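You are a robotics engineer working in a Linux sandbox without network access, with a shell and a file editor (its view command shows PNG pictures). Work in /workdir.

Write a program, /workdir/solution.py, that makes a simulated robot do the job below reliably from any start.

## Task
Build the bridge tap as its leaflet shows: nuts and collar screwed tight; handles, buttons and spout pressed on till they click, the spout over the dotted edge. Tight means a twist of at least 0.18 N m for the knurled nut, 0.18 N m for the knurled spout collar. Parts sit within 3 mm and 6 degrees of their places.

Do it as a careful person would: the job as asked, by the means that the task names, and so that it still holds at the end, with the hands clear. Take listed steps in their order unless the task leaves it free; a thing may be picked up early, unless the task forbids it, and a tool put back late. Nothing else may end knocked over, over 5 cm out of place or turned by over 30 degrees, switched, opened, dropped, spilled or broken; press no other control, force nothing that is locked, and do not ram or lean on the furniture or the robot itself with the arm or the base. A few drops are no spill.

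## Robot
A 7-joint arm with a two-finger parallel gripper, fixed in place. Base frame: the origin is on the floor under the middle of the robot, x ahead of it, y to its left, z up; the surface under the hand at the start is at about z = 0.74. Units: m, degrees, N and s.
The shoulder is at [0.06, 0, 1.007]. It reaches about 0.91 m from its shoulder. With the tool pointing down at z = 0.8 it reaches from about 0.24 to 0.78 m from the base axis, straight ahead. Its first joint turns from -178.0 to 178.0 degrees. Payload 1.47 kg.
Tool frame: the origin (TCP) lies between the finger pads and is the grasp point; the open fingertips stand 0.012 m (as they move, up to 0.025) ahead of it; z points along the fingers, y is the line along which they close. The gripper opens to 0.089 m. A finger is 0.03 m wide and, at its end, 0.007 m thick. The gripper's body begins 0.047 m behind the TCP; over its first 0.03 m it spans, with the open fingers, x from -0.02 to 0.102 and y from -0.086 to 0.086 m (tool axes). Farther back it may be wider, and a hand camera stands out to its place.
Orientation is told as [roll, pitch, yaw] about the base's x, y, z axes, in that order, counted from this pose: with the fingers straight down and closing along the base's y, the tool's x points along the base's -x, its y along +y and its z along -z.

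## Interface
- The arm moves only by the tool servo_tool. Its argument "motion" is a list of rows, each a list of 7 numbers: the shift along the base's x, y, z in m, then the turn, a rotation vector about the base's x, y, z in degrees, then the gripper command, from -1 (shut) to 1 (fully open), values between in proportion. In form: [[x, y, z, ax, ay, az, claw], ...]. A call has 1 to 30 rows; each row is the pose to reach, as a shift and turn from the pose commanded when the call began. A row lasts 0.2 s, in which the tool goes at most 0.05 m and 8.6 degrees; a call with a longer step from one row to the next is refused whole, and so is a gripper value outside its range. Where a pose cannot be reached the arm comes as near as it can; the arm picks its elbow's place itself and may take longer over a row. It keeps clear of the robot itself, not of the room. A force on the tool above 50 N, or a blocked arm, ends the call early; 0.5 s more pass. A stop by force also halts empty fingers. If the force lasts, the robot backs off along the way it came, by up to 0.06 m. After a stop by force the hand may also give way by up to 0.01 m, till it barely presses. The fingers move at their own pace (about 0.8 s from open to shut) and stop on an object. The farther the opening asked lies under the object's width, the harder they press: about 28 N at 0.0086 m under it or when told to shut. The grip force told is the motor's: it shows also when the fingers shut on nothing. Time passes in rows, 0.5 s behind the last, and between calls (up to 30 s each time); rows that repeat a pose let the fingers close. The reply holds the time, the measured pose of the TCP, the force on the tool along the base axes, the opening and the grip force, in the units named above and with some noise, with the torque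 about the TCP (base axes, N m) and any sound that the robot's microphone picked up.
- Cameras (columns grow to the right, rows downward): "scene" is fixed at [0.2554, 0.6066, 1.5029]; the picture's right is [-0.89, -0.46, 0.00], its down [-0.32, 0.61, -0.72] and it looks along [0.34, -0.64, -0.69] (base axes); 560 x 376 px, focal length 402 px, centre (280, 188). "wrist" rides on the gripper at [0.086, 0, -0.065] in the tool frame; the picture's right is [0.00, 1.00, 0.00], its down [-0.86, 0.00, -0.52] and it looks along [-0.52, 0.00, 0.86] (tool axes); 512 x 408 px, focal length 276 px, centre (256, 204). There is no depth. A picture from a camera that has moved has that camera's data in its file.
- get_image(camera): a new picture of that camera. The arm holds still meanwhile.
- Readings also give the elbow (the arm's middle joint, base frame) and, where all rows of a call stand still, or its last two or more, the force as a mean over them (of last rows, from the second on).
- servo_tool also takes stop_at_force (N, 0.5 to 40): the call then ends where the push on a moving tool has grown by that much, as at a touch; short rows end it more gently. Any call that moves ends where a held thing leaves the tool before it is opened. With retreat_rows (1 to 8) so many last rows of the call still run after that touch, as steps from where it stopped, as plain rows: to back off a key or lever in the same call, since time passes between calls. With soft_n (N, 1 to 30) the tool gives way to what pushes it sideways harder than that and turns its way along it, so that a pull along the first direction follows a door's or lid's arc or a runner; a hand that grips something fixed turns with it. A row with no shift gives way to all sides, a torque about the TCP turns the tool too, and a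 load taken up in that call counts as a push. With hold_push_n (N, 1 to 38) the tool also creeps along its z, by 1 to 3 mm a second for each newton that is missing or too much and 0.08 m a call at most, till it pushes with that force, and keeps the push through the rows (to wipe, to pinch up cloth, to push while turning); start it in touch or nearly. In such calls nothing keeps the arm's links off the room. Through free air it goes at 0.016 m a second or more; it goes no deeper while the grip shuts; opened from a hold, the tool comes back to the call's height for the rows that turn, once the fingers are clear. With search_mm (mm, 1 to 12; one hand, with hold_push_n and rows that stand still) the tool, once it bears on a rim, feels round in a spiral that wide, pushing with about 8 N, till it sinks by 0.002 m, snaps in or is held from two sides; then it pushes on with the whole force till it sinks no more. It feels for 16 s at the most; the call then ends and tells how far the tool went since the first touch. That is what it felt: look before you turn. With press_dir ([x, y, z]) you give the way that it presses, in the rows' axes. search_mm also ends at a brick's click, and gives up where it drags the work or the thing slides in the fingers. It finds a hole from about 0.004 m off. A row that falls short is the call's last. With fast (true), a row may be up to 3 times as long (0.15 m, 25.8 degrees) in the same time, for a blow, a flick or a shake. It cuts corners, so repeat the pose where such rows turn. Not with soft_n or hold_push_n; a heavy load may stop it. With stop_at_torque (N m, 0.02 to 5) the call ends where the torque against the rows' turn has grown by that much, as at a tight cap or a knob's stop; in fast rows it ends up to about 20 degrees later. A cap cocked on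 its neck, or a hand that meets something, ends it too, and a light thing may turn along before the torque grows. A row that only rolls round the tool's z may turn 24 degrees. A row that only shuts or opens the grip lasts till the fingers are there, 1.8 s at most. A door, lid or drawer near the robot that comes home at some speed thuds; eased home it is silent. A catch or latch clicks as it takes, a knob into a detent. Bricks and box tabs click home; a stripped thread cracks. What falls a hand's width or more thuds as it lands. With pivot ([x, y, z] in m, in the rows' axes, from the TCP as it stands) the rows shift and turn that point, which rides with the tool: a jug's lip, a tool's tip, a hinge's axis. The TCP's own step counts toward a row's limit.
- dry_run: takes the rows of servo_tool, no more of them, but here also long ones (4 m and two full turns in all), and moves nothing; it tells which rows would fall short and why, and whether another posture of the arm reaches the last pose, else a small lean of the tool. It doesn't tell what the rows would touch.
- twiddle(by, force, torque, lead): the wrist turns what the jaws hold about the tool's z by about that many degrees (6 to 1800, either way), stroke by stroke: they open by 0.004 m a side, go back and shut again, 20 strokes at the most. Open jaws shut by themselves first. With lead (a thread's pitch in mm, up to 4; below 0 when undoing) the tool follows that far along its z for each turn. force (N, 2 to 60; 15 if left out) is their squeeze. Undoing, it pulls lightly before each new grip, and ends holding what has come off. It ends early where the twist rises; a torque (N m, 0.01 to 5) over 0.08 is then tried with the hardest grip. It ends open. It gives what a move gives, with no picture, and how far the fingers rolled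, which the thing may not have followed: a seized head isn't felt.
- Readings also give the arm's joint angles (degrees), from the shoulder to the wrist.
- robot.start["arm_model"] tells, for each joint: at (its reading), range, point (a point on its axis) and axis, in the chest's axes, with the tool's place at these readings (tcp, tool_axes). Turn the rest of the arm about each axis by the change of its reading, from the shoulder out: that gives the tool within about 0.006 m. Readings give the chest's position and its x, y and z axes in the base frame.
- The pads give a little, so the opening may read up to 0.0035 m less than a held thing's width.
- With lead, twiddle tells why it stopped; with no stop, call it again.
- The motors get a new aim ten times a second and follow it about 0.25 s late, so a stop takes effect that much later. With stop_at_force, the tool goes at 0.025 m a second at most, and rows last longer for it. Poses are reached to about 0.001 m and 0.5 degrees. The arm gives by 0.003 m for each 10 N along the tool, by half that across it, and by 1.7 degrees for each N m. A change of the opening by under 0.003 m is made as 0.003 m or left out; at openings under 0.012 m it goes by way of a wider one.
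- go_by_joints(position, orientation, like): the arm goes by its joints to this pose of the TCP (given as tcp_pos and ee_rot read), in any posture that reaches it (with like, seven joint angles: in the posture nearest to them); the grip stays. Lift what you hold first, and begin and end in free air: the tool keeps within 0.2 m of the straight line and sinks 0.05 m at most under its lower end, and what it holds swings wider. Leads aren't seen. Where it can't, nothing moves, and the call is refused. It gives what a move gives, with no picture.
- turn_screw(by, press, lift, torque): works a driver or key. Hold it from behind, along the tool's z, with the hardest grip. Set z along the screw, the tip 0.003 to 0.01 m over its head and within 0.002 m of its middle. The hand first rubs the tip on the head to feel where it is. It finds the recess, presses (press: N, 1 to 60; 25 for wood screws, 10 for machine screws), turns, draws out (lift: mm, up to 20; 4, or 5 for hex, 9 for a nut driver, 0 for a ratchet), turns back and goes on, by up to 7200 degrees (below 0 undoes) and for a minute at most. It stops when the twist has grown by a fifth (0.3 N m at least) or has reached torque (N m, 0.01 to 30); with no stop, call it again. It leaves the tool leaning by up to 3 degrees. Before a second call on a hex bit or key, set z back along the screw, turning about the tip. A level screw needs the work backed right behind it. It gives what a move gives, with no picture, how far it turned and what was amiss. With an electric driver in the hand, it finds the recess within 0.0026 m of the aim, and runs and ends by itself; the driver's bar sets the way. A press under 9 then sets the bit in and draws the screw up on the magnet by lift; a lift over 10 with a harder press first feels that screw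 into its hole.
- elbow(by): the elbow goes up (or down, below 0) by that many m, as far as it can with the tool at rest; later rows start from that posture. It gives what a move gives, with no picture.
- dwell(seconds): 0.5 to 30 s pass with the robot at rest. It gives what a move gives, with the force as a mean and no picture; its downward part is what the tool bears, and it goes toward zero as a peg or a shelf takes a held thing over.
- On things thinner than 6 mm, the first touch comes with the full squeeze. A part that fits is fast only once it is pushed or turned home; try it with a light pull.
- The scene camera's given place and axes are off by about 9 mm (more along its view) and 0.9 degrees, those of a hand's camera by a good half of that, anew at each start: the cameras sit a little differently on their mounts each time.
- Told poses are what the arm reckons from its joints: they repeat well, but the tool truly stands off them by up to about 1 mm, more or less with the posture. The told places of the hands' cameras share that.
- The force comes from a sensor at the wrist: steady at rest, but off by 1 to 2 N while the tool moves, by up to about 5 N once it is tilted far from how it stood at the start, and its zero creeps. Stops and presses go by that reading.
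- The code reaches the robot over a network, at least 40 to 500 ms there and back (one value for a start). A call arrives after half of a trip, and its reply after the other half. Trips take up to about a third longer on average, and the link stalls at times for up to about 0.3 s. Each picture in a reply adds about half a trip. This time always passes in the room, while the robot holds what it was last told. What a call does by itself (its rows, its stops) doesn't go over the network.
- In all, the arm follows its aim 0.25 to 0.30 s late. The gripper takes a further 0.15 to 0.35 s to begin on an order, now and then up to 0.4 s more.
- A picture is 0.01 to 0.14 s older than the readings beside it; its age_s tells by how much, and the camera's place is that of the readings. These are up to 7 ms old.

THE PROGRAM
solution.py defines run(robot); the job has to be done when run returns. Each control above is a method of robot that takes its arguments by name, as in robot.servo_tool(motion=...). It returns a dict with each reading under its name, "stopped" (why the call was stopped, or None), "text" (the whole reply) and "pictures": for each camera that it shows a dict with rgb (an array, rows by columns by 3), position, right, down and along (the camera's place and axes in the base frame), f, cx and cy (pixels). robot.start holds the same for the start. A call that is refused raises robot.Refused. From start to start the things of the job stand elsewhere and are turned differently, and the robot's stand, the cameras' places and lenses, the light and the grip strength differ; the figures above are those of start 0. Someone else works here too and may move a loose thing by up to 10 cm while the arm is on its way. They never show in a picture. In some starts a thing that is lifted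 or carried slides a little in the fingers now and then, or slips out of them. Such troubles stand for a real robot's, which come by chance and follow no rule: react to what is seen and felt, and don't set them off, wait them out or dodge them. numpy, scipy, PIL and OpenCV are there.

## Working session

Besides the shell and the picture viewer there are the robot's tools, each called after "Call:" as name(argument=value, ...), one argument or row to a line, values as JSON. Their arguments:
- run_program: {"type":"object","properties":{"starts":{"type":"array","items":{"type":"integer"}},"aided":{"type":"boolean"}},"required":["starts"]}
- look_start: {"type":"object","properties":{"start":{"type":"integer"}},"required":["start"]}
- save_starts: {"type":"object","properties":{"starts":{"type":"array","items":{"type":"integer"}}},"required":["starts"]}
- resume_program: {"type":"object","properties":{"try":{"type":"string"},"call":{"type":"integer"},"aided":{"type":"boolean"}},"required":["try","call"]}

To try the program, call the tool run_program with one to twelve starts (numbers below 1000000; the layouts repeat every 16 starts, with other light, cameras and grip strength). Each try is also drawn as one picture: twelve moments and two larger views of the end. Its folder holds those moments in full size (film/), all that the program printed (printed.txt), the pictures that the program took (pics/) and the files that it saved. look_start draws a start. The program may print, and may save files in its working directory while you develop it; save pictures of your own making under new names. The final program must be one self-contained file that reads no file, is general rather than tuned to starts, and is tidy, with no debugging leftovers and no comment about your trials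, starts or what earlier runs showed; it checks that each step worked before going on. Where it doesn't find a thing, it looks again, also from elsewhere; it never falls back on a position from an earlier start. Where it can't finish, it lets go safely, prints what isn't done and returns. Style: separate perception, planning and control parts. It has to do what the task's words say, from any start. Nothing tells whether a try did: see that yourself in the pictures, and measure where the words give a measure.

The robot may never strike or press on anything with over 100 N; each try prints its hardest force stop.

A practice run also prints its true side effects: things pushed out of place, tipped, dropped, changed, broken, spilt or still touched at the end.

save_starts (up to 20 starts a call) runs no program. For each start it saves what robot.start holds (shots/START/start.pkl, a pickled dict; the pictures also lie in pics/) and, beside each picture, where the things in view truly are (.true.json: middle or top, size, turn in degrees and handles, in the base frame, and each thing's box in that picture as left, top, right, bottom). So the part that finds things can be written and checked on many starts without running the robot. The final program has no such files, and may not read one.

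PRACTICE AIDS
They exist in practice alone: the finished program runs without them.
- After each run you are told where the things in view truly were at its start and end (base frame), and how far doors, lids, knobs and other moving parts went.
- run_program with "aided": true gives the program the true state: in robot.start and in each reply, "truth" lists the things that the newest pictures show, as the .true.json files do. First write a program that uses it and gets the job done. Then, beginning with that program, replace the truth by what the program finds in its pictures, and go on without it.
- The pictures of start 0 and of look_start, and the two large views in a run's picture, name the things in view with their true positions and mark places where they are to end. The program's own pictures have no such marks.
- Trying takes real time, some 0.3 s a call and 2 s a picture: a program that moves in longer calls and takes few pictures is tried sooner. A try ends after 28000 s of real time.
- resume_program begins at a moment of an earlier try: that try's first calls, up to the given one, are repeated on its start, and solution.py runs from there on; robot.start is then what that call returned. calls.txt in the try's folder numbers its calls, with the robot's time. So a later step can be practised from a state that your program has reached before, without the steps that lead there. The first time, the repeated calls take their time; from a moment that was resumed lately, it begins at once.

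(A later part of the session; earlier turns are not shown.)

```bash
cd /workdir/src; cat 00_head.py 10_geometry.py 20_shapes.py 22_kit.py 25_hand.py
```

```text
"""Builds the bridge tap from its kit of loose parts.

The file has six parts:
  geometry    poses and rotations
  models      the shapes of the kit and of the hand
  perception  finds things by laying their outlines and colours over the wrist camera's pictures
  planning    kinematics, clearance, viewpoints, grasps and paths
  control     free moves, guarded moves, gripping, pressing and screwing
  job         the leaflet's steps, each of them checked

Lengths are in metres and angles in degrees, except where a table says millimetres.
"""
from dataclasses import dataclass, field, replace
from functools import cached_property, lru_cache
from itertools import islice, product

import cv2
import numpy as np
from scipy import ndimage
from scipy.optimize import least_squares
from scipy.sparse.csgraph import dijkstra
from scipy.spatial import ConvexHull
from scipy.spatial.transform import Rotation

MM = 0.001
X, Y, Z = np.eye(3)


class Setback(Exception):
    """A step did not work, and may be tried again after a fresh look."""


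class Unfinished(Exception):
    """The job cannot be carried on."""


# ======================================================================================
# Geometry. A pose is a 4 x 4 matrix; every function here also takes stacks of them.
# ======================================================================================

def norm(vectors):
    return np.linalg.norm(vectors, axis=-1)


def unit(vectors):
    vectors = np.asarray(vectors, float)
    return vectors / np.maximum(norm(vectors), 1e-12)[..., None]


def angle_between(a, b):
    return np.degrees(np.arccos(np.clip((unit(a) * unit(b)).sum(-1), -1, 1)))


def wrapped(angle, period=360):
    return (angle + period / 2) % period - period / 2


def grid(*ranges):
    """All combinations of the given values, one flat array for each range."""
    return [values.ravel() for values in np.meshgrid(*ranges, indexing="ij")]


def shift(x=0.0, y=0.0, z=0.0):
    x, y, z = np.broadcast_arrays(x, y, z)
    poses = np.tile(np.eye(4), x.shape + (1, 1))
    poses[..., :3, 3] = np.stack([x, y, z], -1)
    return poses


def shift_by(vectors):
    return shift(*np.moveaxis(np.asarray(vectors, float), -1, 0))


def turn_by(rotation_vectors):
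    vectors = np.asarray(rotation_vectors, float)
    poses = np.tile(np.eye(4), vectors.shape[:-1] + (1, 1))
    matrices = Rotation.from_rotvec(vectors.reshape(-1, 3), degrees=True).as_matrix()
    poses[..., :3, :3] = matrices.reshape(vectors.shape[:-1] + (3, 3))
    return poses


def turn(axis, angle):
    return turn_by(np.asarray(angle, float)[..., None] * axis)


def turn_onto(a, b):
    """The shortest turn that takes direction a to direction b."""
    return turn_by(unit(np.cross(a, b) + 1e-9 * X) * angle_between(a, b)[..., None])


def position(poses):
    return poses[..., :3, 3]


def axis_of(poses):
    return poses[..., :3, 2]


def tilt_of(poses):
    return angle_between(axis_of(poses), Z)


def lean_of(tools):
    return angle_between(axis_of(tools), -Z)


def yaw_of(poses):
    return np.degrees(np.arctan2(poses[..., 1, 0], poses[..., 0, 0]))


def placed_at(poses, points):
    """The same orientations at other positions."""
    return shift_by(points - position(poses)) @ poses


def inverse(poses):
    return np.linalg.inv(poses)


def apply(poses, points):
    return points @ np.swapaxes(poses[..., :3, :3], -1, -2) + poses[..., None, :3, 3]


def nudged(poses, steps):
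    """Poses shifted by steps[:3] and turned about their own origins by steps[3:], in base axes."""
    steps = np.asarray(steps, float)
    return placed_at(turn_by(steps[..., 3:]) @ poses, position(poses) + steps[..., :3])


def step_between(start, end):
    """The steps for which nudged(start, steps) is end."""
    turns = end[..., :3, :3] @ np.swapaxes(start[..., :3, :3], -1, -2)
    vectors = Rotation.from_matrix(turns.reshape(-1, 3, 3)).as_rotvec(degrees=True)
    return np.concatenate([position(end) - position(start), vectors.reshape(turns.shape[:-1])], -1)


def sphere_directions(count):
    """Unit vectors spread evenly over the sphere."""
    z = 1 - (2 * np.arange(count) + 1) / count
    around = np.arange(count) * np.pi * (3 - np.sqrt(5))
    return np.stack([np.sqrt(1 - z * z) * np.cos(around), np.sqrt(1 - z * z) * np.sin(around), z], -1)


@dataclass
class Solid:
    """A box or a cylinder about its z, used to keep clear of things and to test lines of sight."""
    pose: np.ndarray
    half: np.ndarray
    is_round: bool = False

    def moved(self, pose):
        return Solid(pose @ self.pose, self.half, self.is_round)

    def distance(self, points):
        """Signed distance of the points from the surface."""
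        x, y, z = np.moveaxis(np.abs((points - position(self.pose)) @ self.pose[:3, :3]), -1, 0)
        if self.is_round:
            excess = [np.hypot(x, y) - self.half[0], z - self.half[2]]
        else:
            excess = [x - self.half[0], y - self.half[1], z - self.half[2]]
        outside = np.sqrt(sum(np.maximum(e, 0) ** 2 for e in excess))
        return outside + np.minimum(np.maximum.reduce(excess), 0)

    def skin(self, spacing):
        """Points on the surface, no farther apart than spacing."""
        x, y, z = [np.linspace(-h, h, int(np.ceil(2 * h / spacing)) + 1) for h in self.half]
        if self.is_round:
            around, z = grid(np.linspace(0, 2 * np.pi, max(12, 3 * len(x)), endpoint=False), z)
            points = np.stack([self.half[0] * np.cos(around), self.half[0] * np.sin(around), z], -1)
        else:
            points = np.stack(grid(x, y, z), -1)
            points = points[(np.abs(points) > self.half - 1e-6).any(1)]
        return apply(self.pose, points)

    def corners(self):
        """Points whose convex hull is the solid, or nearly so."""
        rim = turn(Z, np.arange(0, 360, 30))[:, :2, 0] if self.is_round else product((-1, 1), repeat=2)
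        return apply(self.pose, np.array([(x, y, z) for x, y in rim for z in (-1, 1)]) * self.half)


def box(xs, ys, zs):
    """A box from its bounds in millimetres."""
    bounds = np.sort(np.array([xs, ys, zs], float)) * MM
    return Solid(shift_by(bounds.mean(1)), np.diff(bounds)[:, 0] / 2)


def cylinder(radius, zs, x=0, y=0):
    """An upright cylinder from its measures in millimetres."""
    return Solid(shift(x * MM, y * MM, np.mean(zs) * MM), np.array([radius, radius, np.ptp(zs) / 2]) * MM, True)


def moved(solids, pose):
    return [solid.moved(pose) for solid in solids]


def distance_to(solids, points, horizon=0.05):
    """Signed distance of each point from the nearest solid, up to the horizon."""
    distances = np.full(points.shape[:-1], horizon)
    flat = points.reshape(-1, 3)
    low, high = flat.min(0) - horizon, flat.max(0) + horizon
    for solid in solids:
        extent = np.abs(solid.pose[:3, :3]) @ solid.half
        if (position(solid.pose) + extent > low).all() and (position(solid.pose) - extent < high).all():
            distances = np.minimum(distances, solid.distance(points))
    return distances


# ======================================================================================
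# Models
# ======================================================================================

# Surface finishes. HIDDEN shows nothing of use; chrome counts as MIRRORED_WOOD where it mirrors the ground.
HIDDEN, CHROME, MIRRORED_WOOD, BRASS, RED, BLUE, WHITE, BLACK = range(8)


@dataclass
class Outline:
    """What a shape shows toward one direction: points along its edges, and points on its faces."""
    points: np.ndarray
    tangents: np.ndarray
    length: np.ndarray
    face_points: np.ndarray
    finishes: np.ndarray
    reflections: np.ndarray
    area: np.ndarray


@dataclass
class Shape:
    """A surface as closely spaced points. Points on a crease carry its tangent."""
    points: np.ndarray
    normals: np.ndarray
    creases: np.ndarray
    finishes: np.ndarray
    spacing: float

    DIRECTIONS = sphere_directions(260)

    def __add__(self, other):
        return Shape(*(np.concatenate([getattr(self, name), getattr(other, name)])
                       for name in ("points", "normals", "creases", "finishes")), max(self.spacing, other.spacing))

    def moved(self, pose):
        rotation = pose[:3, :3].T
        return Shape(apply(pose, self.points), self.normals @ rotation, self.creases @ rotation,
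                     self.finishes, self.spacing)

    def outline(self, eye, edge_count=None, face_count=40):
        """The creases, limbs and faces that are visible from the eye's position."""
        sights = unit(eye - self.points)
        flat = (self.points - eye) @ turn_onto(Z, eye - self.middle)[:3, :3]
        flat[:, :2] *= norm(eye - self.middle) / np.maximum(-flat[:, 2:], 0.03)
        cells = self._cells(flat, 1.5 * self.spacing)
        nearest = np.full(cells.max() + 1, -np.inf)
        np.maximum.at(nearest, cells, flat[:, 2])
        visible = flat[:, 2] > nearest[cells] - 5.5 * self.spacing
        facing = (self.normals * sights).sum(1)
        is_crease = self.creases.any(1)
        edges = np.flatnonzero(visible & (self.finishes != HIDDEN) & np.where(is_crease, facing > -0.05, np.abs(facing) < 0.06))
        edges = edges[np.argsort(np.where(is_crease, 0, np.abs(facing))[edges], kind="stable")]
        cell_size = 2 * self.spacing
        edges = np.sort(edges[np.unique(self._cells(flat[edges], cell_size), return_index=True)[1]])
        faces = np.flatnonzero(visible & ~is_crease & (facing > 0.2))
        faces = faces[np.unique(cells[faces], return_index=True)[1]]
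        length, area = 0.8 * len(edges) * cell_size, len(faces) * (1.5 * self.spacing) ** 2
        edges, faces = self._thinned(edges, edge_count or len(edges)), self._thinned(faces, face_count)
        tangents = np.where(is_crease[edges, None], self.creases[edges], np.cross(self.normals[edges], sights[edges]))
        reflections = 2 * facing[faces, None] * self.normals[faces] - sights[faces]
        return Outline(self.points[edges], unit(tangents), length,
                       self.points[faces], self.finishes[faces], reflections, area)

    @cached_property
    def outlines(self):
        """The outlines as seen from far away in each of DIRECTIONS, stacked."""
        each = [vars(self.outline(self.middle + 100 * direction, 72)).values() for direction in self.DIRECTIONS]
        return Outline(*map(np.array, zip(*each)))

    @cached_property
    def middle(self):
        return (self.points.min(0) + self.points.max(0)) / 2

    @cached_property
    def hull(self):
        """The outermost points: those on which the shape can rest."""
        return self.points[np.unique(np.argmax(sphere_directions(48) @ self.points.T, 1))]

    @staticmethod
    def _cells(flat, size):
        index = ((flat[:, :2] - flat[:, :2].min(0)) / size).astype(int)
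        return index[:, 0] * (index[:, 1].max() + 1) + index[:, 1]

    @staticmethod
    def _thinned(indices, count):
        return indices[((np.arange(count) + 0.5) * len(indices) / count).astype(int)]


def lathe(*runs, spacing=0.6):
    """A shape turned about z. Each run is a finish and (radius, height) corners in millimetres.

    The profile goes outward along the underside and inward along the top. Sharp corners become creases.
    """
    rings = []
    for finish, *corners in runs:
        corners = np.array(corners, float)
        ways = unit(np.diff(corners, axis=0))
        normals = np.stack([ways[:, 1], -ways[:, 0]], -1)
        sharp = np.r_[True, (ways[:-1] * ways[1:]).sum(1) < 0.85, True]
        for i, normal in enumerate(normals):
            ends = [normal if sharp[i + k] else unit(normal + normals[i + 2 * k - 1]) for k in (0, 1)]
            count = int(np.ceil(norm(corners[i + 1] - corners[i]) / spacing))
            for share in (np.arange(count) + 0.5) / count:
                rings.append((*(corners[i] + share * (corners[i + 1] - corners[i])),
                              *unit(ends[0] + share * (ends[1] - ends[0])), False, finish))
            rings += [(*corners[i + k], *normal, True, finish) for k in (0, 1) if sharp[i + k] and corners[i + k, 0]]
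    counts = [max(60, int(2 * np.pi * ring[0] / spacing)) for ring in rings]
    radius, height, outward, upward, is_crease, finishes = np.repeat(np.array(rings), counts, axis=0).T[..., None]
    around = np.concatenate([np.arange(count) * 2 * np.pi / count for count in counts])
    radial = np.stack([np.cos(around), np.sin(around), 0 * around], -1)
    return Shape((radius * radial + height * Z) * MM, outward * radial + upward * Z, is_crease * np.cross(Z, radial),
                 finishes[:, 0].astype(int), spacing * MM)


def arch(bend_radius, radius, finish, spacing=0.9):
    """Half a ring of tube that rises from the origin and comes down on the x axis, in millimetres."""
    along, around = grid(np.arange(0, np.pi, spacing / (bend_radius + radius)), np.arange(0, 2 * np.pi, spacing / radius))
    spoke = np.stack([-np.cos(along), 0 * along, np.sin(along)], -1)
    normals = spoke * np.cos(around)[:, None] + Y * np.sin(around)[:, None]
    return Shape((bend_radius * (X + spoke) + radius * normals) * MM, normals, 0 * normals,
                 np.full(len(normals), finish), spacing * MM)


def plate(half_x, half_y, finish, spacing):
    """A level rectangle about the origin, in millimetres."""
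    x, y = grid(np.linspace(-1, 1, int(2 * half_x / spacing) + 1), np.linspace(-1, 1, int(2 * half_y / spacing) + 1))
    creases = np.where((np.abs(x) == 1)[:, None], Y, (np.abs(y) == 1)[:, None] * X)
    return Shape(np.stack([x * half_x, y * half_y, 0 * x], -1) * MM, np.tile(Z, (len(x), 1)), creases,
                 np.full(len(x), finish), spacing * MM)


@dataclass
class Band:
    """Where a part may be gripped: a stretch along its z, in millimetres."""
    radius: float
    low: float
    high: float
    spins: tuple = tuple(range(0, 360, 15))      # the turns about z at which the pads may close along y
    offset: float = 0.0                          # of the pads' touch along x

    @property
    def width(self):
        return 2 * self.radius * MM


@dataclass(eq=False)
class Kind:
    """A kind of loose part. Its frame has the origin at its foot and z along its axis, as it is mounted."""
    name: str
    shape: Shape
    solids: list
    bands: list                  # the first is the one by which it is mounted
    period: int = 0              # the turn about its axis after which it looks the same; 0 if it is round
    reversible: bool = False     # the same either way up

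    @cached_property
    def height(self):
        return self.shape.points[:, 2].max()

    @cached_property
    def skin(self):
        """A few hundred points that outline it."""
        return np.concatenate([self.shape.hull, self.shape.points[::len(self.shape.points) // 240]])


def ring(finish, outer, inner, height):
    return lathe((finish, (inner, 0), (outer, 0), (outer, height), (inner, height)), (HIDDEN, (inner, height), (inner, 0)))


def cartridge(name, colour):
    shape = lathe((colour, (0, 0.3), (11.9, 0.3), (11.9, 21.8), (6.6, 21.8)),
                  (BRASS, (6.6, 21.8), (6.6, 29.7), (3.9, 29.7), (3.9, 53.5), (0, 53.5)))
    return Kind(name, shape, [cylinder(12, (0, 22)), cylinder(6.5, (22, 54))], [Band(4, 31, 54), Band(12, 0, 22)])


def button(name, colour):
    shape = lathe((WHITE, (0, 0), (6, 0), (6, 5)),
                  (colour, (6, 5), (10.5, 5), (10.5, 12.5), (7.5, 14.4), (4, 15.6), (0, 16)))
    return Kind(name, shape, [cylinder(10.5, (0, 16))], [Band(10.5, 5, 12.5)])


def cross_handle():
    shape = lathe((CHROME, (4.5, 0), (11.1, 0), (11.1, 27.9), (6.6, 27.9)), (HIDDEN, (6.6, 27.9), (6.3, 22), (0, 22)),
                  (HIDDEN, (0, 18), (4.5, 18), (4.5, 0)))
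    arm = lathe((CHROME, (4, 10.5), (3.4, 21.3), (5.5, 21.3), (5.5, 23.6), (4.7, 25.2), (3.2, 26.3), (1.6, 26.8), (0, 27)))
    solids = [cylinder(11, (0, 28))]
    for angle in (0, 90, 180, 270):
        pose = turn(Z, angle) @ shift(z=18 * MM) @ turn(Y, 90)
        shape += arm.moved(pose)
        solids.append(cylinder(5.5, (10, 27)).moved(pose))
    square, diagonal = (0, 90, 180, 270), (45, 135, 225, 315)
    return Kind("cross handle", shape, solids,
                [Band(11.1, 22, 28, square), Band(27, 16, 20, square), Band(21.1, 16, 20, diagonal, 14.5)], period=90)


def swan_neck():
    """The spout; its outlet lies along x."""
    shape = (lathe((BRASS, (0, 0), (8, 0), (8, 8.5)), (BLACK, (8, 8.5), (8, 11)), (BRASS, (8, 11), (8, 15.5)),
                   (BLACK, (8, 15.5), (8, 18)), (BRASS, (8, 18), (8, 42)),
                   (CHROME, (10.4, 42), (11.6, 43.8), (12, 46), (11.6, 48.2), (10, 50), (10, 150)), spacing=0.9)
             + arch(55, 10, CHROME).moved(shift(z=150 * MM))
             + lathe((CHROME, (0, 122), (10, 122), (10, 150)), spacing=0.9).moved(shift(110 * MM)))
    bends = [cylinder(10, (-12, 12)).moved(shift(55 * MM, 0, 150 * MM) @ turn(Y, angle) @ shift(-55 * MM))
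             for angle in range(10, 180, 20)]
    return Kind("spout", shape, [cylinder(11, (0, 150)), cylinder(11, (122, 150), x=110)] + bends,
                [Band(10, 55, 165)], period=360)


SEAT = Kind("valve seat", ring(WHITE, 12, 4.4, 10), [cylinder(12, (0, 10))], [Band(12, 0, 10)], reversible=True)
BUSH = Kind("spout bush", lathe((BLACK, (8.4, 0.3), (11, 0.3), (11, 11.7), (8.4, 11.7), (8.4, 0.3))), [cylinder(11, (0, 12))], [Band(11, 0, 12)], reversible=True)
NUT = Kind("knurled nut", lathe((BRASS, (15.3, 0), (18.2, 0), (18.2, 13), (7.2, 13)),
                                (HIDDEN, (7.2, 13), (7.2, 10), (15.3, 10), (15.3, 0))),
           [cylinder(18.5, (0, 13))], [Band(18.3, 0, 13)])
SHROUD = Kind("valve shroud",
              lathe((CHROME, (20, 0), (22, 0), (22, 13), (21.7, 16.5), (20.5, 20), (18.2, 23), (15, 25.2), (11, 26.5), (7.3, 27)),
                    (HIDDEN, (7.3, 27), (7.3, 25), (13, 24), (18, 20), (20, 13), (20, 0))),
              [cylinder(22, (0, 27))], [Band(22, 0, 15)])
COLLAR = Kind("spout collar", lathe((CHROME, (14.5, 0), (17.8, 0), (17.8, 20.9), (9.8, 20.9), (8.7, 19.4)),
                                    (HIDDEN, (8.7, 19.4), (8.7, 14), (14.5, 14), (14.5, 0))),
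              [cylinder(18, (0, 21))], [Band(17.8, 0, 21)])
RED_CARTRIDGE, BLUE_CARTRIDGE = cartridge("red cartridge", RED), cartridge("blue cartridge", BLUE)
RED_BUTTON, BLUE_BUTTON = button("red button", RED), button("blue button", BLUE)
HANDLE, SPOUT = cross_handle(), swan_neck()
SMALL_KINDS = [SEAT, RED_CARTRIDGE, BLUE_CARTRIDGE, NUT, SHROUD, HANDLE, RED_BUTTON, BLUE_BUTTON, BUSH, COLLAR]

# The tap body's frame: the origin is on the board under its middle, the dotted edge lies toward -x
# and the red dot toward +y.
NOMINAL_BOARD_HEIGHT = 0.752
RED_SIDE, MIDDLE, BLUE_SIDE = 90, 0, -90
DOTS = {RED: np.array([-42, RED_SIDE, 50]) * MM, BLUE: np.array([-42, BLUE_SIDE, 50]) * MM}
BODY_SOLIDS = ([box((-54, 54), (-129, 129), (0, 49.5)), box((-10, 10), (-90, 90), (66, 92)),
                cylinder(17.5, (66, 109.5)), cylinder(13, (109, 122))]
               + [cylinder(radius, zs, y=y) for y in (RED_SIDE, BLUE_SIDE)
                  for radius, zs in ((21.5, (50, 99.5)), (14.5, (99, 111)))])


def body_edges():
    """Points and tangents along the body's plainest edges: socket rims and shoulders, dots and slab."""
    circles = [(0, MIDDLE, 123.1, 13.6), (0, MIDDLE, 123.1, 11.15), (0, MIDDLE, 110, 18.1)]
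    for y in (RED_SIDE, BLUE_SIDE):
        circles += [(0, y, 112.1, 15.2), (0, y, 112.1, 13.05), (0, y, 100, 22.15), (-42, y, 50, 8.05)]
    radial = turn(Z, np.arange(0, 360, 9))[:, :3, 0]
    slab = plate(54.2, 129.6, HIDDEN, 6).moved(shift(z=50 * MM))
    rim = slab.creases.any(1)
    return (np.concatenate([(np.array(circle[:3]) + circle[3] * radial) * MM for circle in circles] + [slab.points[rim]]),
            np.concatenate([np.cross(Z, radial)] * len(circles) + [slab.creases[rim]]))


BODY_EDGES = body_edges()


# The board's frame lies like the body's. The spout's stand is part of the board.
BOARD_THICKNESS = 0.012
BOARD_TOP = plate(125, 370, HIDDEN, 12)
STAND_SOLIDS = [box((68, 108), (-230, -190), (0, 35)), box((73, 103), (-335, -305), (0, 125))]
SPOUT_ON_STAND = shift(0.088, -0.21, 0.003) @ turn(Z, -90)

# The leaflet's frame is on the table under the middle of its lower edge, with x toward its back.
LEAFLET_SHEET = plate(148.5, 210, WHITE, 8)
LEAFLET_LEAN = shift(z=0.005) @ turn(Y, -60.3) @ shift(0.1485)
LEAFLET_SOLIDS = [box((-152, 150), (-216, 216), (-12, 1)).moved(LEAFLET_LEAN),
                  box((70, 198), (-216, 216), (0, 120)), box((120, 180), (-216, 216), (0, 215))]

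DOWN = turn(Y, 180)          # the tool's orientation at roll, pitch and yaw zero
CAMERA_PLACE = np.array([0.086, 0, -0.065])      # roughly, in the tool frame
FULL_OPENING = 0.0889
PAD_HALF_WIDTH = 0.015
PAD_LENGTH = 0.036


def tip_reach(opening):
    """How far the fingertips stand ahead of the TCP; the fingers swing on a 55 mm linkage."""
    return np.sqrt(0.055 ** 2 - (opening / 2 - 0.009) ** 2) - 0.0299


def finger_solids(opening):
    """Fingers and their linkage in the tool frame."""
    y, tip = opening / 2 / MM, tip_reach(opening) / MM
    solids = []
    for side in (1, -1):
        for half_width, ys, zs in ((15, (y, y + 6.5), (tip - 17, tip)),
                                   (15, (y, y + 12), (tip - 40, tip - 17)),
                                   (18, (y + 3, y + 20), (tip - 56, tip - 38)),
                                   (18, (y + 5, y + 34), (tip - 68, tip - 50)),
                                   (18, (12, y + 42), (-75, tip - 64))):
            solids.append(box((-half_width, half_width), side * np.array(ys), zs))
    return solids


PALM_SOLIDS = [box((-22, 22), (-50, 50), (-85, -47)), box((-37, 37), (-52, 52), (-160, -85)),
               box((-62, -22), (-20, 20), (-125, -68)), box((58, 110), (-23, 23), (-112, -47)),
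               box((37, 85), (-22, 22), (-132, -108)), cylinder(46, (-250, -160))]


@lru_cache(maxsize=None)
def _hand_points(opening_mm):
    fingers = [solid.skin(0.008 if i % 5 < 2 else 0.018)
               for i, solid in enumerate(finger_solids(opening_mm * MM))]
    return np.concatenate(fingers + [solid.skin(0.02) for solid in PALM_SOLIDS])


def hand_points(opening):
    """Points on the skin of the hand in the tool frame."""
    return _hand_points(round(opening / MM))


def fingertip_edges(opening):
    """Points and tangents along the fingertips' outline as the wrist camera sees it, in the tool frame."""
    ends = np.array([[(15, 2.2, -1.6), (15, 5.2, -1.6)], [(15, 7.45, -3), (15, 7.45, -14)],
                     [(11, 0, -1.45), (-11, 0, -1.45)], [(-15, 0.4, -5), (-15, 0.4, -20)]]) * MM
    ends = ends + [0, opening / 2, tip_reach(opening)]
    ends = np.concatenate([ends, ends * [1, -1, 1]])
    return (np.linspace(ends[:, 0], ends[:, 1], 6).reshape(-1, 3), np.tile(unit(ends[:, 1] - ends[:, 0]), (6, 1)))
```

```bash
cd /workdir/src; cat 30_view.py 34_body.py 36_search.py
```

```text
# ======================================================================================
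# Perception
# ======================================================================================

class Camera:
    """The wrist camera's mounting error: its true pose is the told one times `correction`."""

    def __init__(self):
        self.correction = np.eye(4)


class View:
    """A wrist picture with the tool pose and opening at which it was taken."""

    def __init__(self, picture, camera, tool, opening):
        self.rgb = np.asarray(picture["rgb"], np.float32) / 255
        self.told = shift_by(picture["position"])
        self.told[:3, :3] = Rotation.from_matrix(
            np.transpose([picture["right"], picture["down"], picture["along"]])).as_matrix()
        self.focal = picture["f"]
        self.centre = np.array([picture["cx"], picture["cy"]]) - 0.5
        self.camera, self.tool, self.opening = camera, tool, opening

    @property
    def pose(self):
        return self.told @ self.camera.correction

    def pixels(self, local):
        """Pixel positions of points given in the camera's frame."""
        return self.centre + self.focal * local[..., :2] / np.maximum(local[..., 2:], 0.01)

    def project(self, points):
        pose = self.pose
        return self.pixels((points - position(pose)) @ pose[:3, :3])

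    def on_level(self, pixels, height):
        """Where the rays through the pixels meet a level plane."""
        pose = self.pose
        rays = np.concatenate([(pixels - self.centre) / self.focal, np.ones_like(pixels[..., :1])], -1) @ pose[:3, :3].T
        return position(pose) + rays * ((height - pose[2, 3]) / np.minimum(rays[..., 2:], -0.05))

    def shows(self, points, solids=()):
        """Which points are in the picture, and hidden neither by the fingers nor by the solids."""
        pixels = self.project(points)
        shown = ((pixels > 3) & (pixels < np.array(self.rgb.shape[1::-1]) - 4)).all(-1)
        offsets = position(self.pose) - points
        rays = points[..., None, :] + offsets[..., None, :] * np.linspace(0.16, 0.97, 50)[:, None] ** 2
        fingers = [solid.moved(self.tool) for solid in finger_solids(self.opening)]
        return shown & (distance_to(fingers + list(solids), rays, 0.005).min(-1) > 0.001)

    @cached_property
    def smooth(self):
        return blurred(self.rgb, 0.7)

    @cached_property
    def free(self):
        """1 where the picture is not covered by the fingers, else 0."""
        return self.uncovered([solid.moved(self.tool) for solid in finger_solids(self.opening)])

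    def uncovered(self, solids):
        """1 where the picture shows none of the solids, else 0."""
        mask = np.ones(self.rgb.shape[:2], np.uint8)
        for solid in solids:
            corners = self.project(solid.corners())
            cv2.fillConvexPoly(mask, cv2.convexHull(corners.round().astype(np.int32)), 0)
        return cv2.erode(mask, np.ones((7, 7), np.uint8)).astype(np.float32)

    @cached_property
    def tones(self):
        """Redness and blueness, both counted from the colour of the wood, and brightness; all logarithmic."""
        logs = np.log(blurred(self.rgb, 1.0) + 0.03)
        hues = logs[..., ::2] - logs[..., 1:2]
        wood = np.array([0.14, -0.19])
        for reach in (0.14, 0.07):
            near = hues[::4, ::4][norm(hues[::4, ::4] - wood) < reach]
            wood = np.median(near, 0) if len(near) > 500 else wood
        return hues[..., 0] - wood[0], hues[..., 1] - wood[1], logs.mean(2)

    @cached_property
    def finishes(self):
        """For each finish, how much each pixel speaks for it (up to 1) or against it (down to -1)."""
        redness, blueness, brightness = self.tones
        red, blue = ramp(redness + 0.4 * blueness, 0.12, 0.32), ramp(blueness - redness, 0.45, 0.7)
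        brass = ramp(-blueness, 0.13, 0.3) * (1 - red)
        coloured = np.maximum.reduce([red, blue, brass])
        grey = ramp(blueness - redness, 0.07, 0.19) * (1 - coloured)
        white, black = ramp(brightness, -1.2, -0.7), ramp(-brightness, 1.15, 1.55) * (1 - coloured)
        votes = {HIDDEN: 0 * grey, RED: 2 * red - 1, BLUE: 2 * blue - 1, BRASS: 2 * brass - 1,
                 CHROME: 1.6 * grey - 0.6 - 0.4 * coloured, MIRRORED_WOOD: 0.1 - 0.5 * grey - 0.6 * coloured,
                 WHITE: grey * (0.7 + 1.3 * white) - 1,
                 BLACK: black * (1 + grey) - 1 + 0.4 * grey * (1 - black)}
        return np.stack([votes[finish] * self.free for finish in sorted(votes)]).astype(np.float32)

    @cached_property
    def foreign(self):
        """From 0 where a pixel looks like the ground around it to 1 where it stands out."""
        window = int(0.045 * self.focal / (self.pose[2, 3] - NOMINAL_BOARD_HEIGHT)) * 2 + 1
        levels = np.clip(np.dstack(self.tones) * [200, 200, 70] + [128, 128, 230], 0, 255).astype(np.uint8)
        redness, blueness, brightness = np.moveaxis((levels - cv2.medianBlur(levels, window).astype(np.float32)) / [200, 200, 70], -1, 0)
        hue = ramp(np.hypot(redness, blueness), 0.06, 0.16)
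        return np.maximum(hue, ramp(-brightness, 0.45, 0.9)).astype(np.float32) * self.free

    @cached_property
    def edges(self):
        """Edges as vectors at twice their angle, about 1 long on a clear edge, for each of BLURS."""
        redness, blueness, _ = self.tones
        channels = np.dstack([np.log(self.smooth.mean(2) + 0.1), 0.9 * redness, 0.9 * blueness]).astype(np.float32)
        dx, dy = (cv2.Sobel(channels, -1, *order, scale=1 / 8) for order in ((1, 0), (0, 1)))
        energy = (dx * dx + dy * dy).sum(2)
        scale = self.free / (0.55 * energy + 0.9 * blurred(energy, 2) + 0.03 ** 2)
        sharp = np.dstack([(dx * dx - dy * dy).sum(2) * scale, 2 * (dx * dy).sum(2) * scale])
        return [blurred(sharp, blur) * np.hypot(1, blur / 1.6) for blur in BLURS]


BLURS = np.array([0.4, 1.2, 2.2, 3.6])      # pixels


def blurred(image, sigma):
    return cv2.GaussianBlur(image, (0, 0), sigma)


def ramp(values, low, high):
    return np.clip((values - low) / (high - low), 0, 1)


def sample(image, pixels):
    """Values of the image at the pixel positions; zero outside it."""
    flat = np.ascontiguousarray(pixels, np.float32).reshape(-1, pixels.shape[-2], 2)
    values = cv2.remap(image, flat, None, cv2.INTER_LINEAR)
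    return values.reshape(pixels.shape[:-1] + image.shape[2:])


@dataclass
class EdgeMatch:
    """Model edge points, and for each the nearby line in a picture on which it should lie."""
    view: View
    points: np.ndarray
    targets: np.ndarray
    normals: np.ndarray
    weights: np.ndarray
    anchor: np.ndarray = None      # the model's pose, if that is known and not to be fitted

    def misses(self, pose):
        pixels = self.view.project(apply(pose if self.anchor is None else self.anchor, self.points))
        return ((pixels - self.targets) * self.normals).sum(1)


def match_edges(view, points, tangents, pose, reach, solids=None):
    """Searches across each edge of a model, up to `reach` pixels, for the strongest step in colour."""
    if solids is not None:
        shown = view.shows(apply(pose, points), solids)
        points, tangents = points[shown], tangents[shown]
    if not len(points):
        return EdgeMatch(view, points, *np.zeros((2, 0, 2)), np.zeros(0))
    pixels = view.project(apply(pose, points))
    along = unit(view.project(apply(pose, points + MM * tangents)) - pixels)
    normals = along[:, ::-1] * [1, -1]
    offsets = np.arange(-reach - 1, reach + 1.1, 0.5)
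    lines = pixels[:, None] + normals[:, None] * offsets[:, None]
    profile = sum(sample(view.smooth, lines + side * along[:, None]) for side in (-1.2, 0, 1.2)) / 3
    steps = norm(profile[:, 2:] - profile[:, :-2]) / (profile[:, 1:-1].mean(2) + 0.25)
    before, middle, after = steps[:, :-2], steps[:, 1:-1], steps[:, 2:]
    merit = np.where((middle >= before) & (middle > after), np.sqrt(middle), 0) * np.exp(-(offsets[2:-2] / reach) ** 2)
    best = np.arange(len(points)), merit.argmax(1)
    bend = np.minimum(before[best] - 2 * middle[best] + after[best], -1e-6)
    found = offsets[2:-2][best[1]] + np.clip(0.25 * (before[best] - after[best]) / bend, -0.25, 0.25)
    weights = (merit[best] > 0) * middle[best] ** 2 / (middle[best] ** 2 + 0.08 ** 2)
    return EdgeMatch(view, points, pixels + normals * found[:, None], normals, weights)


def fit_edges(match_all, pose_of, spreads, reaches):
    """Finds parameters, near zero by their spreads, at which a model's edges lie on those of the pictures.

    pose_of(parameters) gives the model's pose; match_all(pose, reach) gives its EdgeMatch in each picture.
    Returns the parameters and the share of the visible edges that was found in place.
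    """
    spreads = np.asarray(spreads, float)
    scaled = np.zeros(len(spreads))
    for reach in reaches:
        matches = match_all(pose_of(scaled * spreads), reach)
        weights = np.concatenate([match.weights for match in matches])

        def misses(values):
            pose = pose_of(values * spreads)
            return np.concatenate([match.misses(pose) for match in matches])

        base = left = misses(scaled)
        slopes = np.stack([(misses(scaled + 0.01 * step) - base) / 0.01 for step in np.eye(len(scaled))], -1)
        for _ in range(6):
            trust = weights / (1 + (left / (0.3 * reach + 0.1)) ** 2) ** 2
            change = -np.linalg.solve(slopes.T @ (slopes * trust[:, None]) + 2 * np.eye(len(scaled)),
                                      slopes.T @ (trust * base) + 2 * scaled)
            left = base + slopes @ change
        scaled = scaled + change
    return scaled * spreads, np.sum(weights * (np.abs(left) < 0.8)) / max(len(left), 1)


def colour_spots(view, colour):
    """Centres and areas, in pixels, of the red or the blue spots in a picture."""
    red, green, blue = np.moveaxis(view.smooth + 0.04, -1, 0)
    mask = (red > 1.55 * green) & (green < 1.25 * blue) if colour == RED else (blue > 1.4 * red) & (blue > 1.15 * green)
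    _, _, stats, centres = cv2.connectedComponentsWithStats(mask.astype(np.uint8))
    areas = stats[1:, cv2.CC_STAT_AREA]
    return centres[1:][areas > 12], areas[areas > 12]


def body_matches(views, pose, reach, solids=()):
    solids = [solid.moved(pose) for solid in BODY_SOLIDS] + list(solids)
    return [match_edges(view, *BODY_EDGES, pose, reach, solids) for view in views]


def fit_body(views, pose, reaches, spreads, solids=()):
    """The body's pose, shifted and turned about z to suit the pictures, and the share of its edges found."""
    def pose_of(values):
        return nudged(pose, [*values[:3], 0, 0, values[3]])

    values, share = fit_edges(lambda trial, reach: body_matches(views, trial, reach, solids), pose_of, spreads, reaches)
    return pose_of(values), share


def find_body(views, height):
    """Looks for a red and a blue dot the right distance apart with the body's edges around them."""
    spots = {colour: [] for colour in DOTS}
    for colour, view in product(DOTS, views):
        for spot in view.on_level(colour_spots(view, colour)[0], height + DOTS[colour][2]):
            if all(norm(spot - known) > 0.008 for known, _ in spots[colour]):
                spots[colour].append((spot, view))
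    best, best_share = None, 0.3
    for (red, red_view), (blue, blue_view) in product(spots[RED], spots[BLUE]):
        span = red - blue
        if abs(norm(span) - norm(DOTS[RED] - DOTS[BLUE])) < 0.022:
            pose = (shift_by((red + blue) / 2) @ turn(Z, np.degrees(np.arctan2(-span[0], span[1])))
                    @ shift_by(-(DOTS[RED] + DOTS[BLUE]) / 2))
            share = np.mean([fit_body([view], pose, (6, 4, 2, 1.5), (0.008, 0.008, 0.008, 3))[1]
                             for view in {red_view, blue_view}])
            if share > best_share:
                best, best_share = pose, share
    return best


def calibrate(camera, views, body):
    """Fits the camera's mounting together with the body's pose; returns that pose and the share of edges found.

    The dots give a first fit and the body's edges the fine one. Pictures from an upright tool can't
    tell the camera's place along the tool, so the fingertips are used for that.
    """
    spreads = np.array([0.005] * 3 + [0.6] * 3 + [0.01] * 3 + [2])
    along_tool = (inverse(views[0].told) @ views[0].tool)[:3, 2]

    def pose_of(values):
        camera.correction = nudged(np.eye(4), values[:6])
        return nudged(body, [*values[6:9], 0, 0, values[9]])

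    spots = [(view, DOTS[colour], colour_spots(view, colour)[0]) for view in views for colour in DOTS]

    def dot_misses(scaled):
        pose = pose_of(scaled * spreads)
        misses = [found - view.project(apply(pose, dot)) for view, dot, found in spots if len(found)]
        return np.concatenate([miss[norm(miss).argmin()] for miss in misses] + [scaled])

    scaled = np.zeros(len(spreads))
    for softness in (10, 3):
        scaled = least_squares(dot_misses, scaled, loss="cauchy", f_scale=softness).x
    start = scaled * spreads
    start += fit_edges(lambda pose, reach: body_matches(views, pose, reach),
                       lambda values: pose_of(start + values), spreads, (6, 4, 3))[0]

    def finger_matches(reach):
        return [replace(match_edges(view, *fingertip_edges(view.opening), view.tool, reach), anchor=view.tool)
                for view in views]

    def finger_fit(values):
        pose_of(values)
        return sum(np.sum(match.weights * np.exp(-match.misses(None) ** 2 / 2)) for match in finger_matches(2))

    start = max((start + np.r_[offset * along_tool, 0, 0, 0, 0, 0, -offset, 0]
                 for offset in np.arange(-0.02, 0.02, 0.0007)), key=finger_fit)
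    values, share = fit_edges(lambda pose, reach: body_matches(views, pose, reach) + finger_matches(reach),
                              lambda values: pose_of(start + values), spreads, (3, 2, 1.5, 1.5))
    return pose_of(start + values), share


def evidence(shape, poses, view, blur):
    """How well the picture bears out the shape at each of the poses, in millimetres of matching edge."""
    local = (inverse(view.pose) @ poses).astype(np.float32)
    middles = apply(local, shape.middle[None])[:, 0]
    toward_camera = -(middles[:, None] @ local[:, :3, :3])[:, 0]
    table, index = shape.outlines, (toward_camera @ shape.DIRECTIONS.T).argmax(1)
    points = apply(local, table.points[index])
    tangents = table.tangents[index] @ np.swapaxes(local[:, :3, :3], 1, 2)
    du, dv = (tangents[..., i] - tangents[..., 2] * points[..., i] / points[..., 2] for i in (0, 1))
    level = np.abs(BLURS - blur * view.focal / np.median(middles[:, 2])).argmin()
    found = sample(view.edges[level], view.pixels(points))
    edges = ((found[..., 0] * (dv * dv - du * du) - 2 * found[..., 1] * du * dv) / (du * du + dv * dv + 1e-6)).mean(1)
    height, width = view.free.shape
    u, v = np.moveaxis(view.pixels(apply(local, table.face_points[index])).round().astype(int), -1, 0)
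    inside = (u >= 0) & (u < width) & (v >= 0) & (v < height)
    finishes = table.finishes[index]
    mirrors_ground = (table.reflections[index] @ poses[:, 2, :3, None])[..., 0] < 0
    finishes = np.where((finishes == CHROME) & mirrors_ground, MIRRORED_WOOD, finishes)
    faces = (view.finishes[finishes, v.clip(0, height - 1), u.clip(0, width - 1)] * inside).mean(1)
    return (edges - 0.15) * table.length[index] / MM + 0.1 * faces * table.area[index] / MM ** 2


def gap_under(kind, poses, ground):
    """How far the kind floats over the ground at each pose; negative where it would sink in."""
    return distance_to(ground, apply(poses, kind.shape.hull), 0.03).min(1)


def resting(kind, poses, ground):
    """The poses set down on each level of the ground, as far as the kind can lie there."""
    lowest = apply(poses, kind.shape.hull)[..., 2].min(1)
    poses = np.concatenate([shift(z=solid.pose[2, 3] + solid.half[2] - lowest) @ poses for solid in ground
                            if solid.distance(position(poses) * [1, 1, 0] + solid.pose[2, 3] * Z).min() < 0.02])
    return poses[np.abs(gap_under(kind, poses, ground)) < 0.004]


def climb(merit, poses, pivot, stages, freedom=np.ones(6)):
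    """Improves the best of the poses by random trials about a pivot in their own frame; returns the very best.

    merit(poses, blur) scores poses. Each stage gives the blur, how many poses go on, and the trials' spread.
    """
    random = np.random.default_rng(0)
    for blur, count, shift_spread, turn_spread in stages:
        poses = poses[np.argsort(-merit(poses, blur))[:count]]
        for _ in range(2):
            steps = random.normal(size=(len(poses), max(14, 96 // count), 6)) * freedom
            steps *= [shift_spread] * 3 + [turn_spread] * 3
            steps[:, 0] = 0
            trials = nudged(poses[:, None] @ shift_by(pivot), steps) @ shift_by(-pivot)
            scores = merit(trials.reshape(-1, 4, 4), blur).reshape(len(poses), -1)
            poses = trials[np.arange(len(poses)), scores.argmax(1)]
    best = scores.max(1).argmax()
    return poses[best], scores[best].max()


STAGES = [(0.002, 14, 0.0015, 8), (0.0012, 6, 0.001, 5), (0.0006, 3, 0.0005, 3), (0.0003, 1, 0.0003, 2)]


def settle_in(kind, views, seeds, ground, stages):
    """The pose, climbed to from the seeds, in which the kind rests on the ground and best explains the pictures."""
    def merit(poses, blur):
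        unrest = np.maximum(np.abs(gap_under(kind, poses, ground)) - 0.0015, 0) / MM
        return np.mean([evidence(kind.shape, poses, view, blur) for view in views], 0) - 4 * unrest

    seeds = resting(kind, seeds @ shift_by(-kind.shape.middle), ground)
    batches = np.array_split(seeds, len(seeds) // 20000 + 1)
    seeds = np.concatenate([batch[np.argsort(-merit(batch, stages[0][0]))[:100]] for batch in batches])
    return climb(merit, seeds, kind.shape.middle, stages)


def recognise_spout(views, spot, ground, reach):
    """Like recognise, for the spout lying on either side."""
    offsets = np.arange(-reach, reach + MM, 0.014)
    x, y, yaw, side = grid(spot[0] + offsets, spot[1] + offsets, np.arange(0, 360, 10), (90, -90))
    stages = [(0.006, 40, 0.005, 5), (0.004, 14, 0.003, 4), (0.002, 6, 0.002, 2), (0.001, 2, 0.001, 1)]
    return settle_in(SPOUT, views, shift(x, y, spot[2]) @ turn(Z, yaw) @ turn(X, side), ground, stages)


def recognise(kind, views, spot, ground, reach=0.008):
    """The pose near the spot in which the kind best explains the pictures, and the evidence for it."""
    axes = sphere_directions(70)
    axes = np.concatenate([[Z, -Z], axes])
    if kind.reversible:
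        axes = axes[axes[:, 2] > 0]
    spins = turn(Z, np.arange(0, kind.period, 22.5) if kind.period else [0])
    attitudes = (turn_onto(Z, axes)[:, None] @ spins).reshape(-1, 4, 4)
    x, y = grid(*[np.arange(-reach, reach + MM, 0.004)] * 2)
    places = shift(x + spot[0], y + spot[1], spot[2])[np.hypot(x, y) < reach + MM]
    return settle_in(kind, views, (places[:, None] @ attitudes).reshape(-1, 4, 4), ground, STAGES)


def part_matches(kind, views, pose, reach, solids=()):
    matches = []
    for view in views:
        outline = kind.shape.outline(position(inverse(pose) @ view.pose))
        matches.append(match_edges(view, outline.points, outline.tangents, pose, reach, solids))
    return matches


def fit_part(kind, views, pose, spreads, reaches=(2, 1.5, 1.5), solids=()):
    """The pose refined on the pictures' edges, free by the spreads, and the share of the kind's edges found."""
    middle = shift_by(kind.shape.middle)

    def pose_of(values):
        return nudged(pose @ middle, values) @ inverse(middle)

    values, share = fit_edges(lambda trial, reach: part_matches(kind, views, trial, reach, solids),
                              pose_of, spreads, reaches)
    return pose_of(values), share


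def slipped(pose, opening, slips):
    """The pose, in the tool frame, of a held part once it has slid down its axis and swung between the pads."""
    slide, swing = np.moveaxis(slips, -1, 0)
    pads = shift(z=tip_reach(opening) - 0.006)
    return pads @ turn(Y, swing) @ inverse(pads) @ pose @ shift(z=-slide)


def fit_slip(held, view, start):
    """The slide and swing near the start that best lay a held part over the picture, and the share of edges found."""
    values, share = fit_edges(lambda pose, reach: part_matches(held.kind, [view], pose, reach),
                              lambda values: view.tool @ slipped(held.pose, view.opening, start + values),
                              (0.002, 3), (3, 2, 1.5, 1.5))
    return start + values, share


def find_slip(held, view, before):
    """The slide and swing of a held part; a big change from those before must explain the picture better."""
    starts = before + np.stack(grid(np.arange(-3, 16) * MM, np.arange(-24, 25, 3)), -1)
    scores = evidence(held.kind.shape, view.tool @ slipped(held.pose, view.opening, starts), view, 0.0005)
    near = fit_slip(held, view, before)
    far = max((fit_slip(held, view, start) for start in starts[np.argsort(-scores)[:3]]), key=lambda fit: fit[1])
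    return far if far[1] > near[1] + 0.08 else near
```

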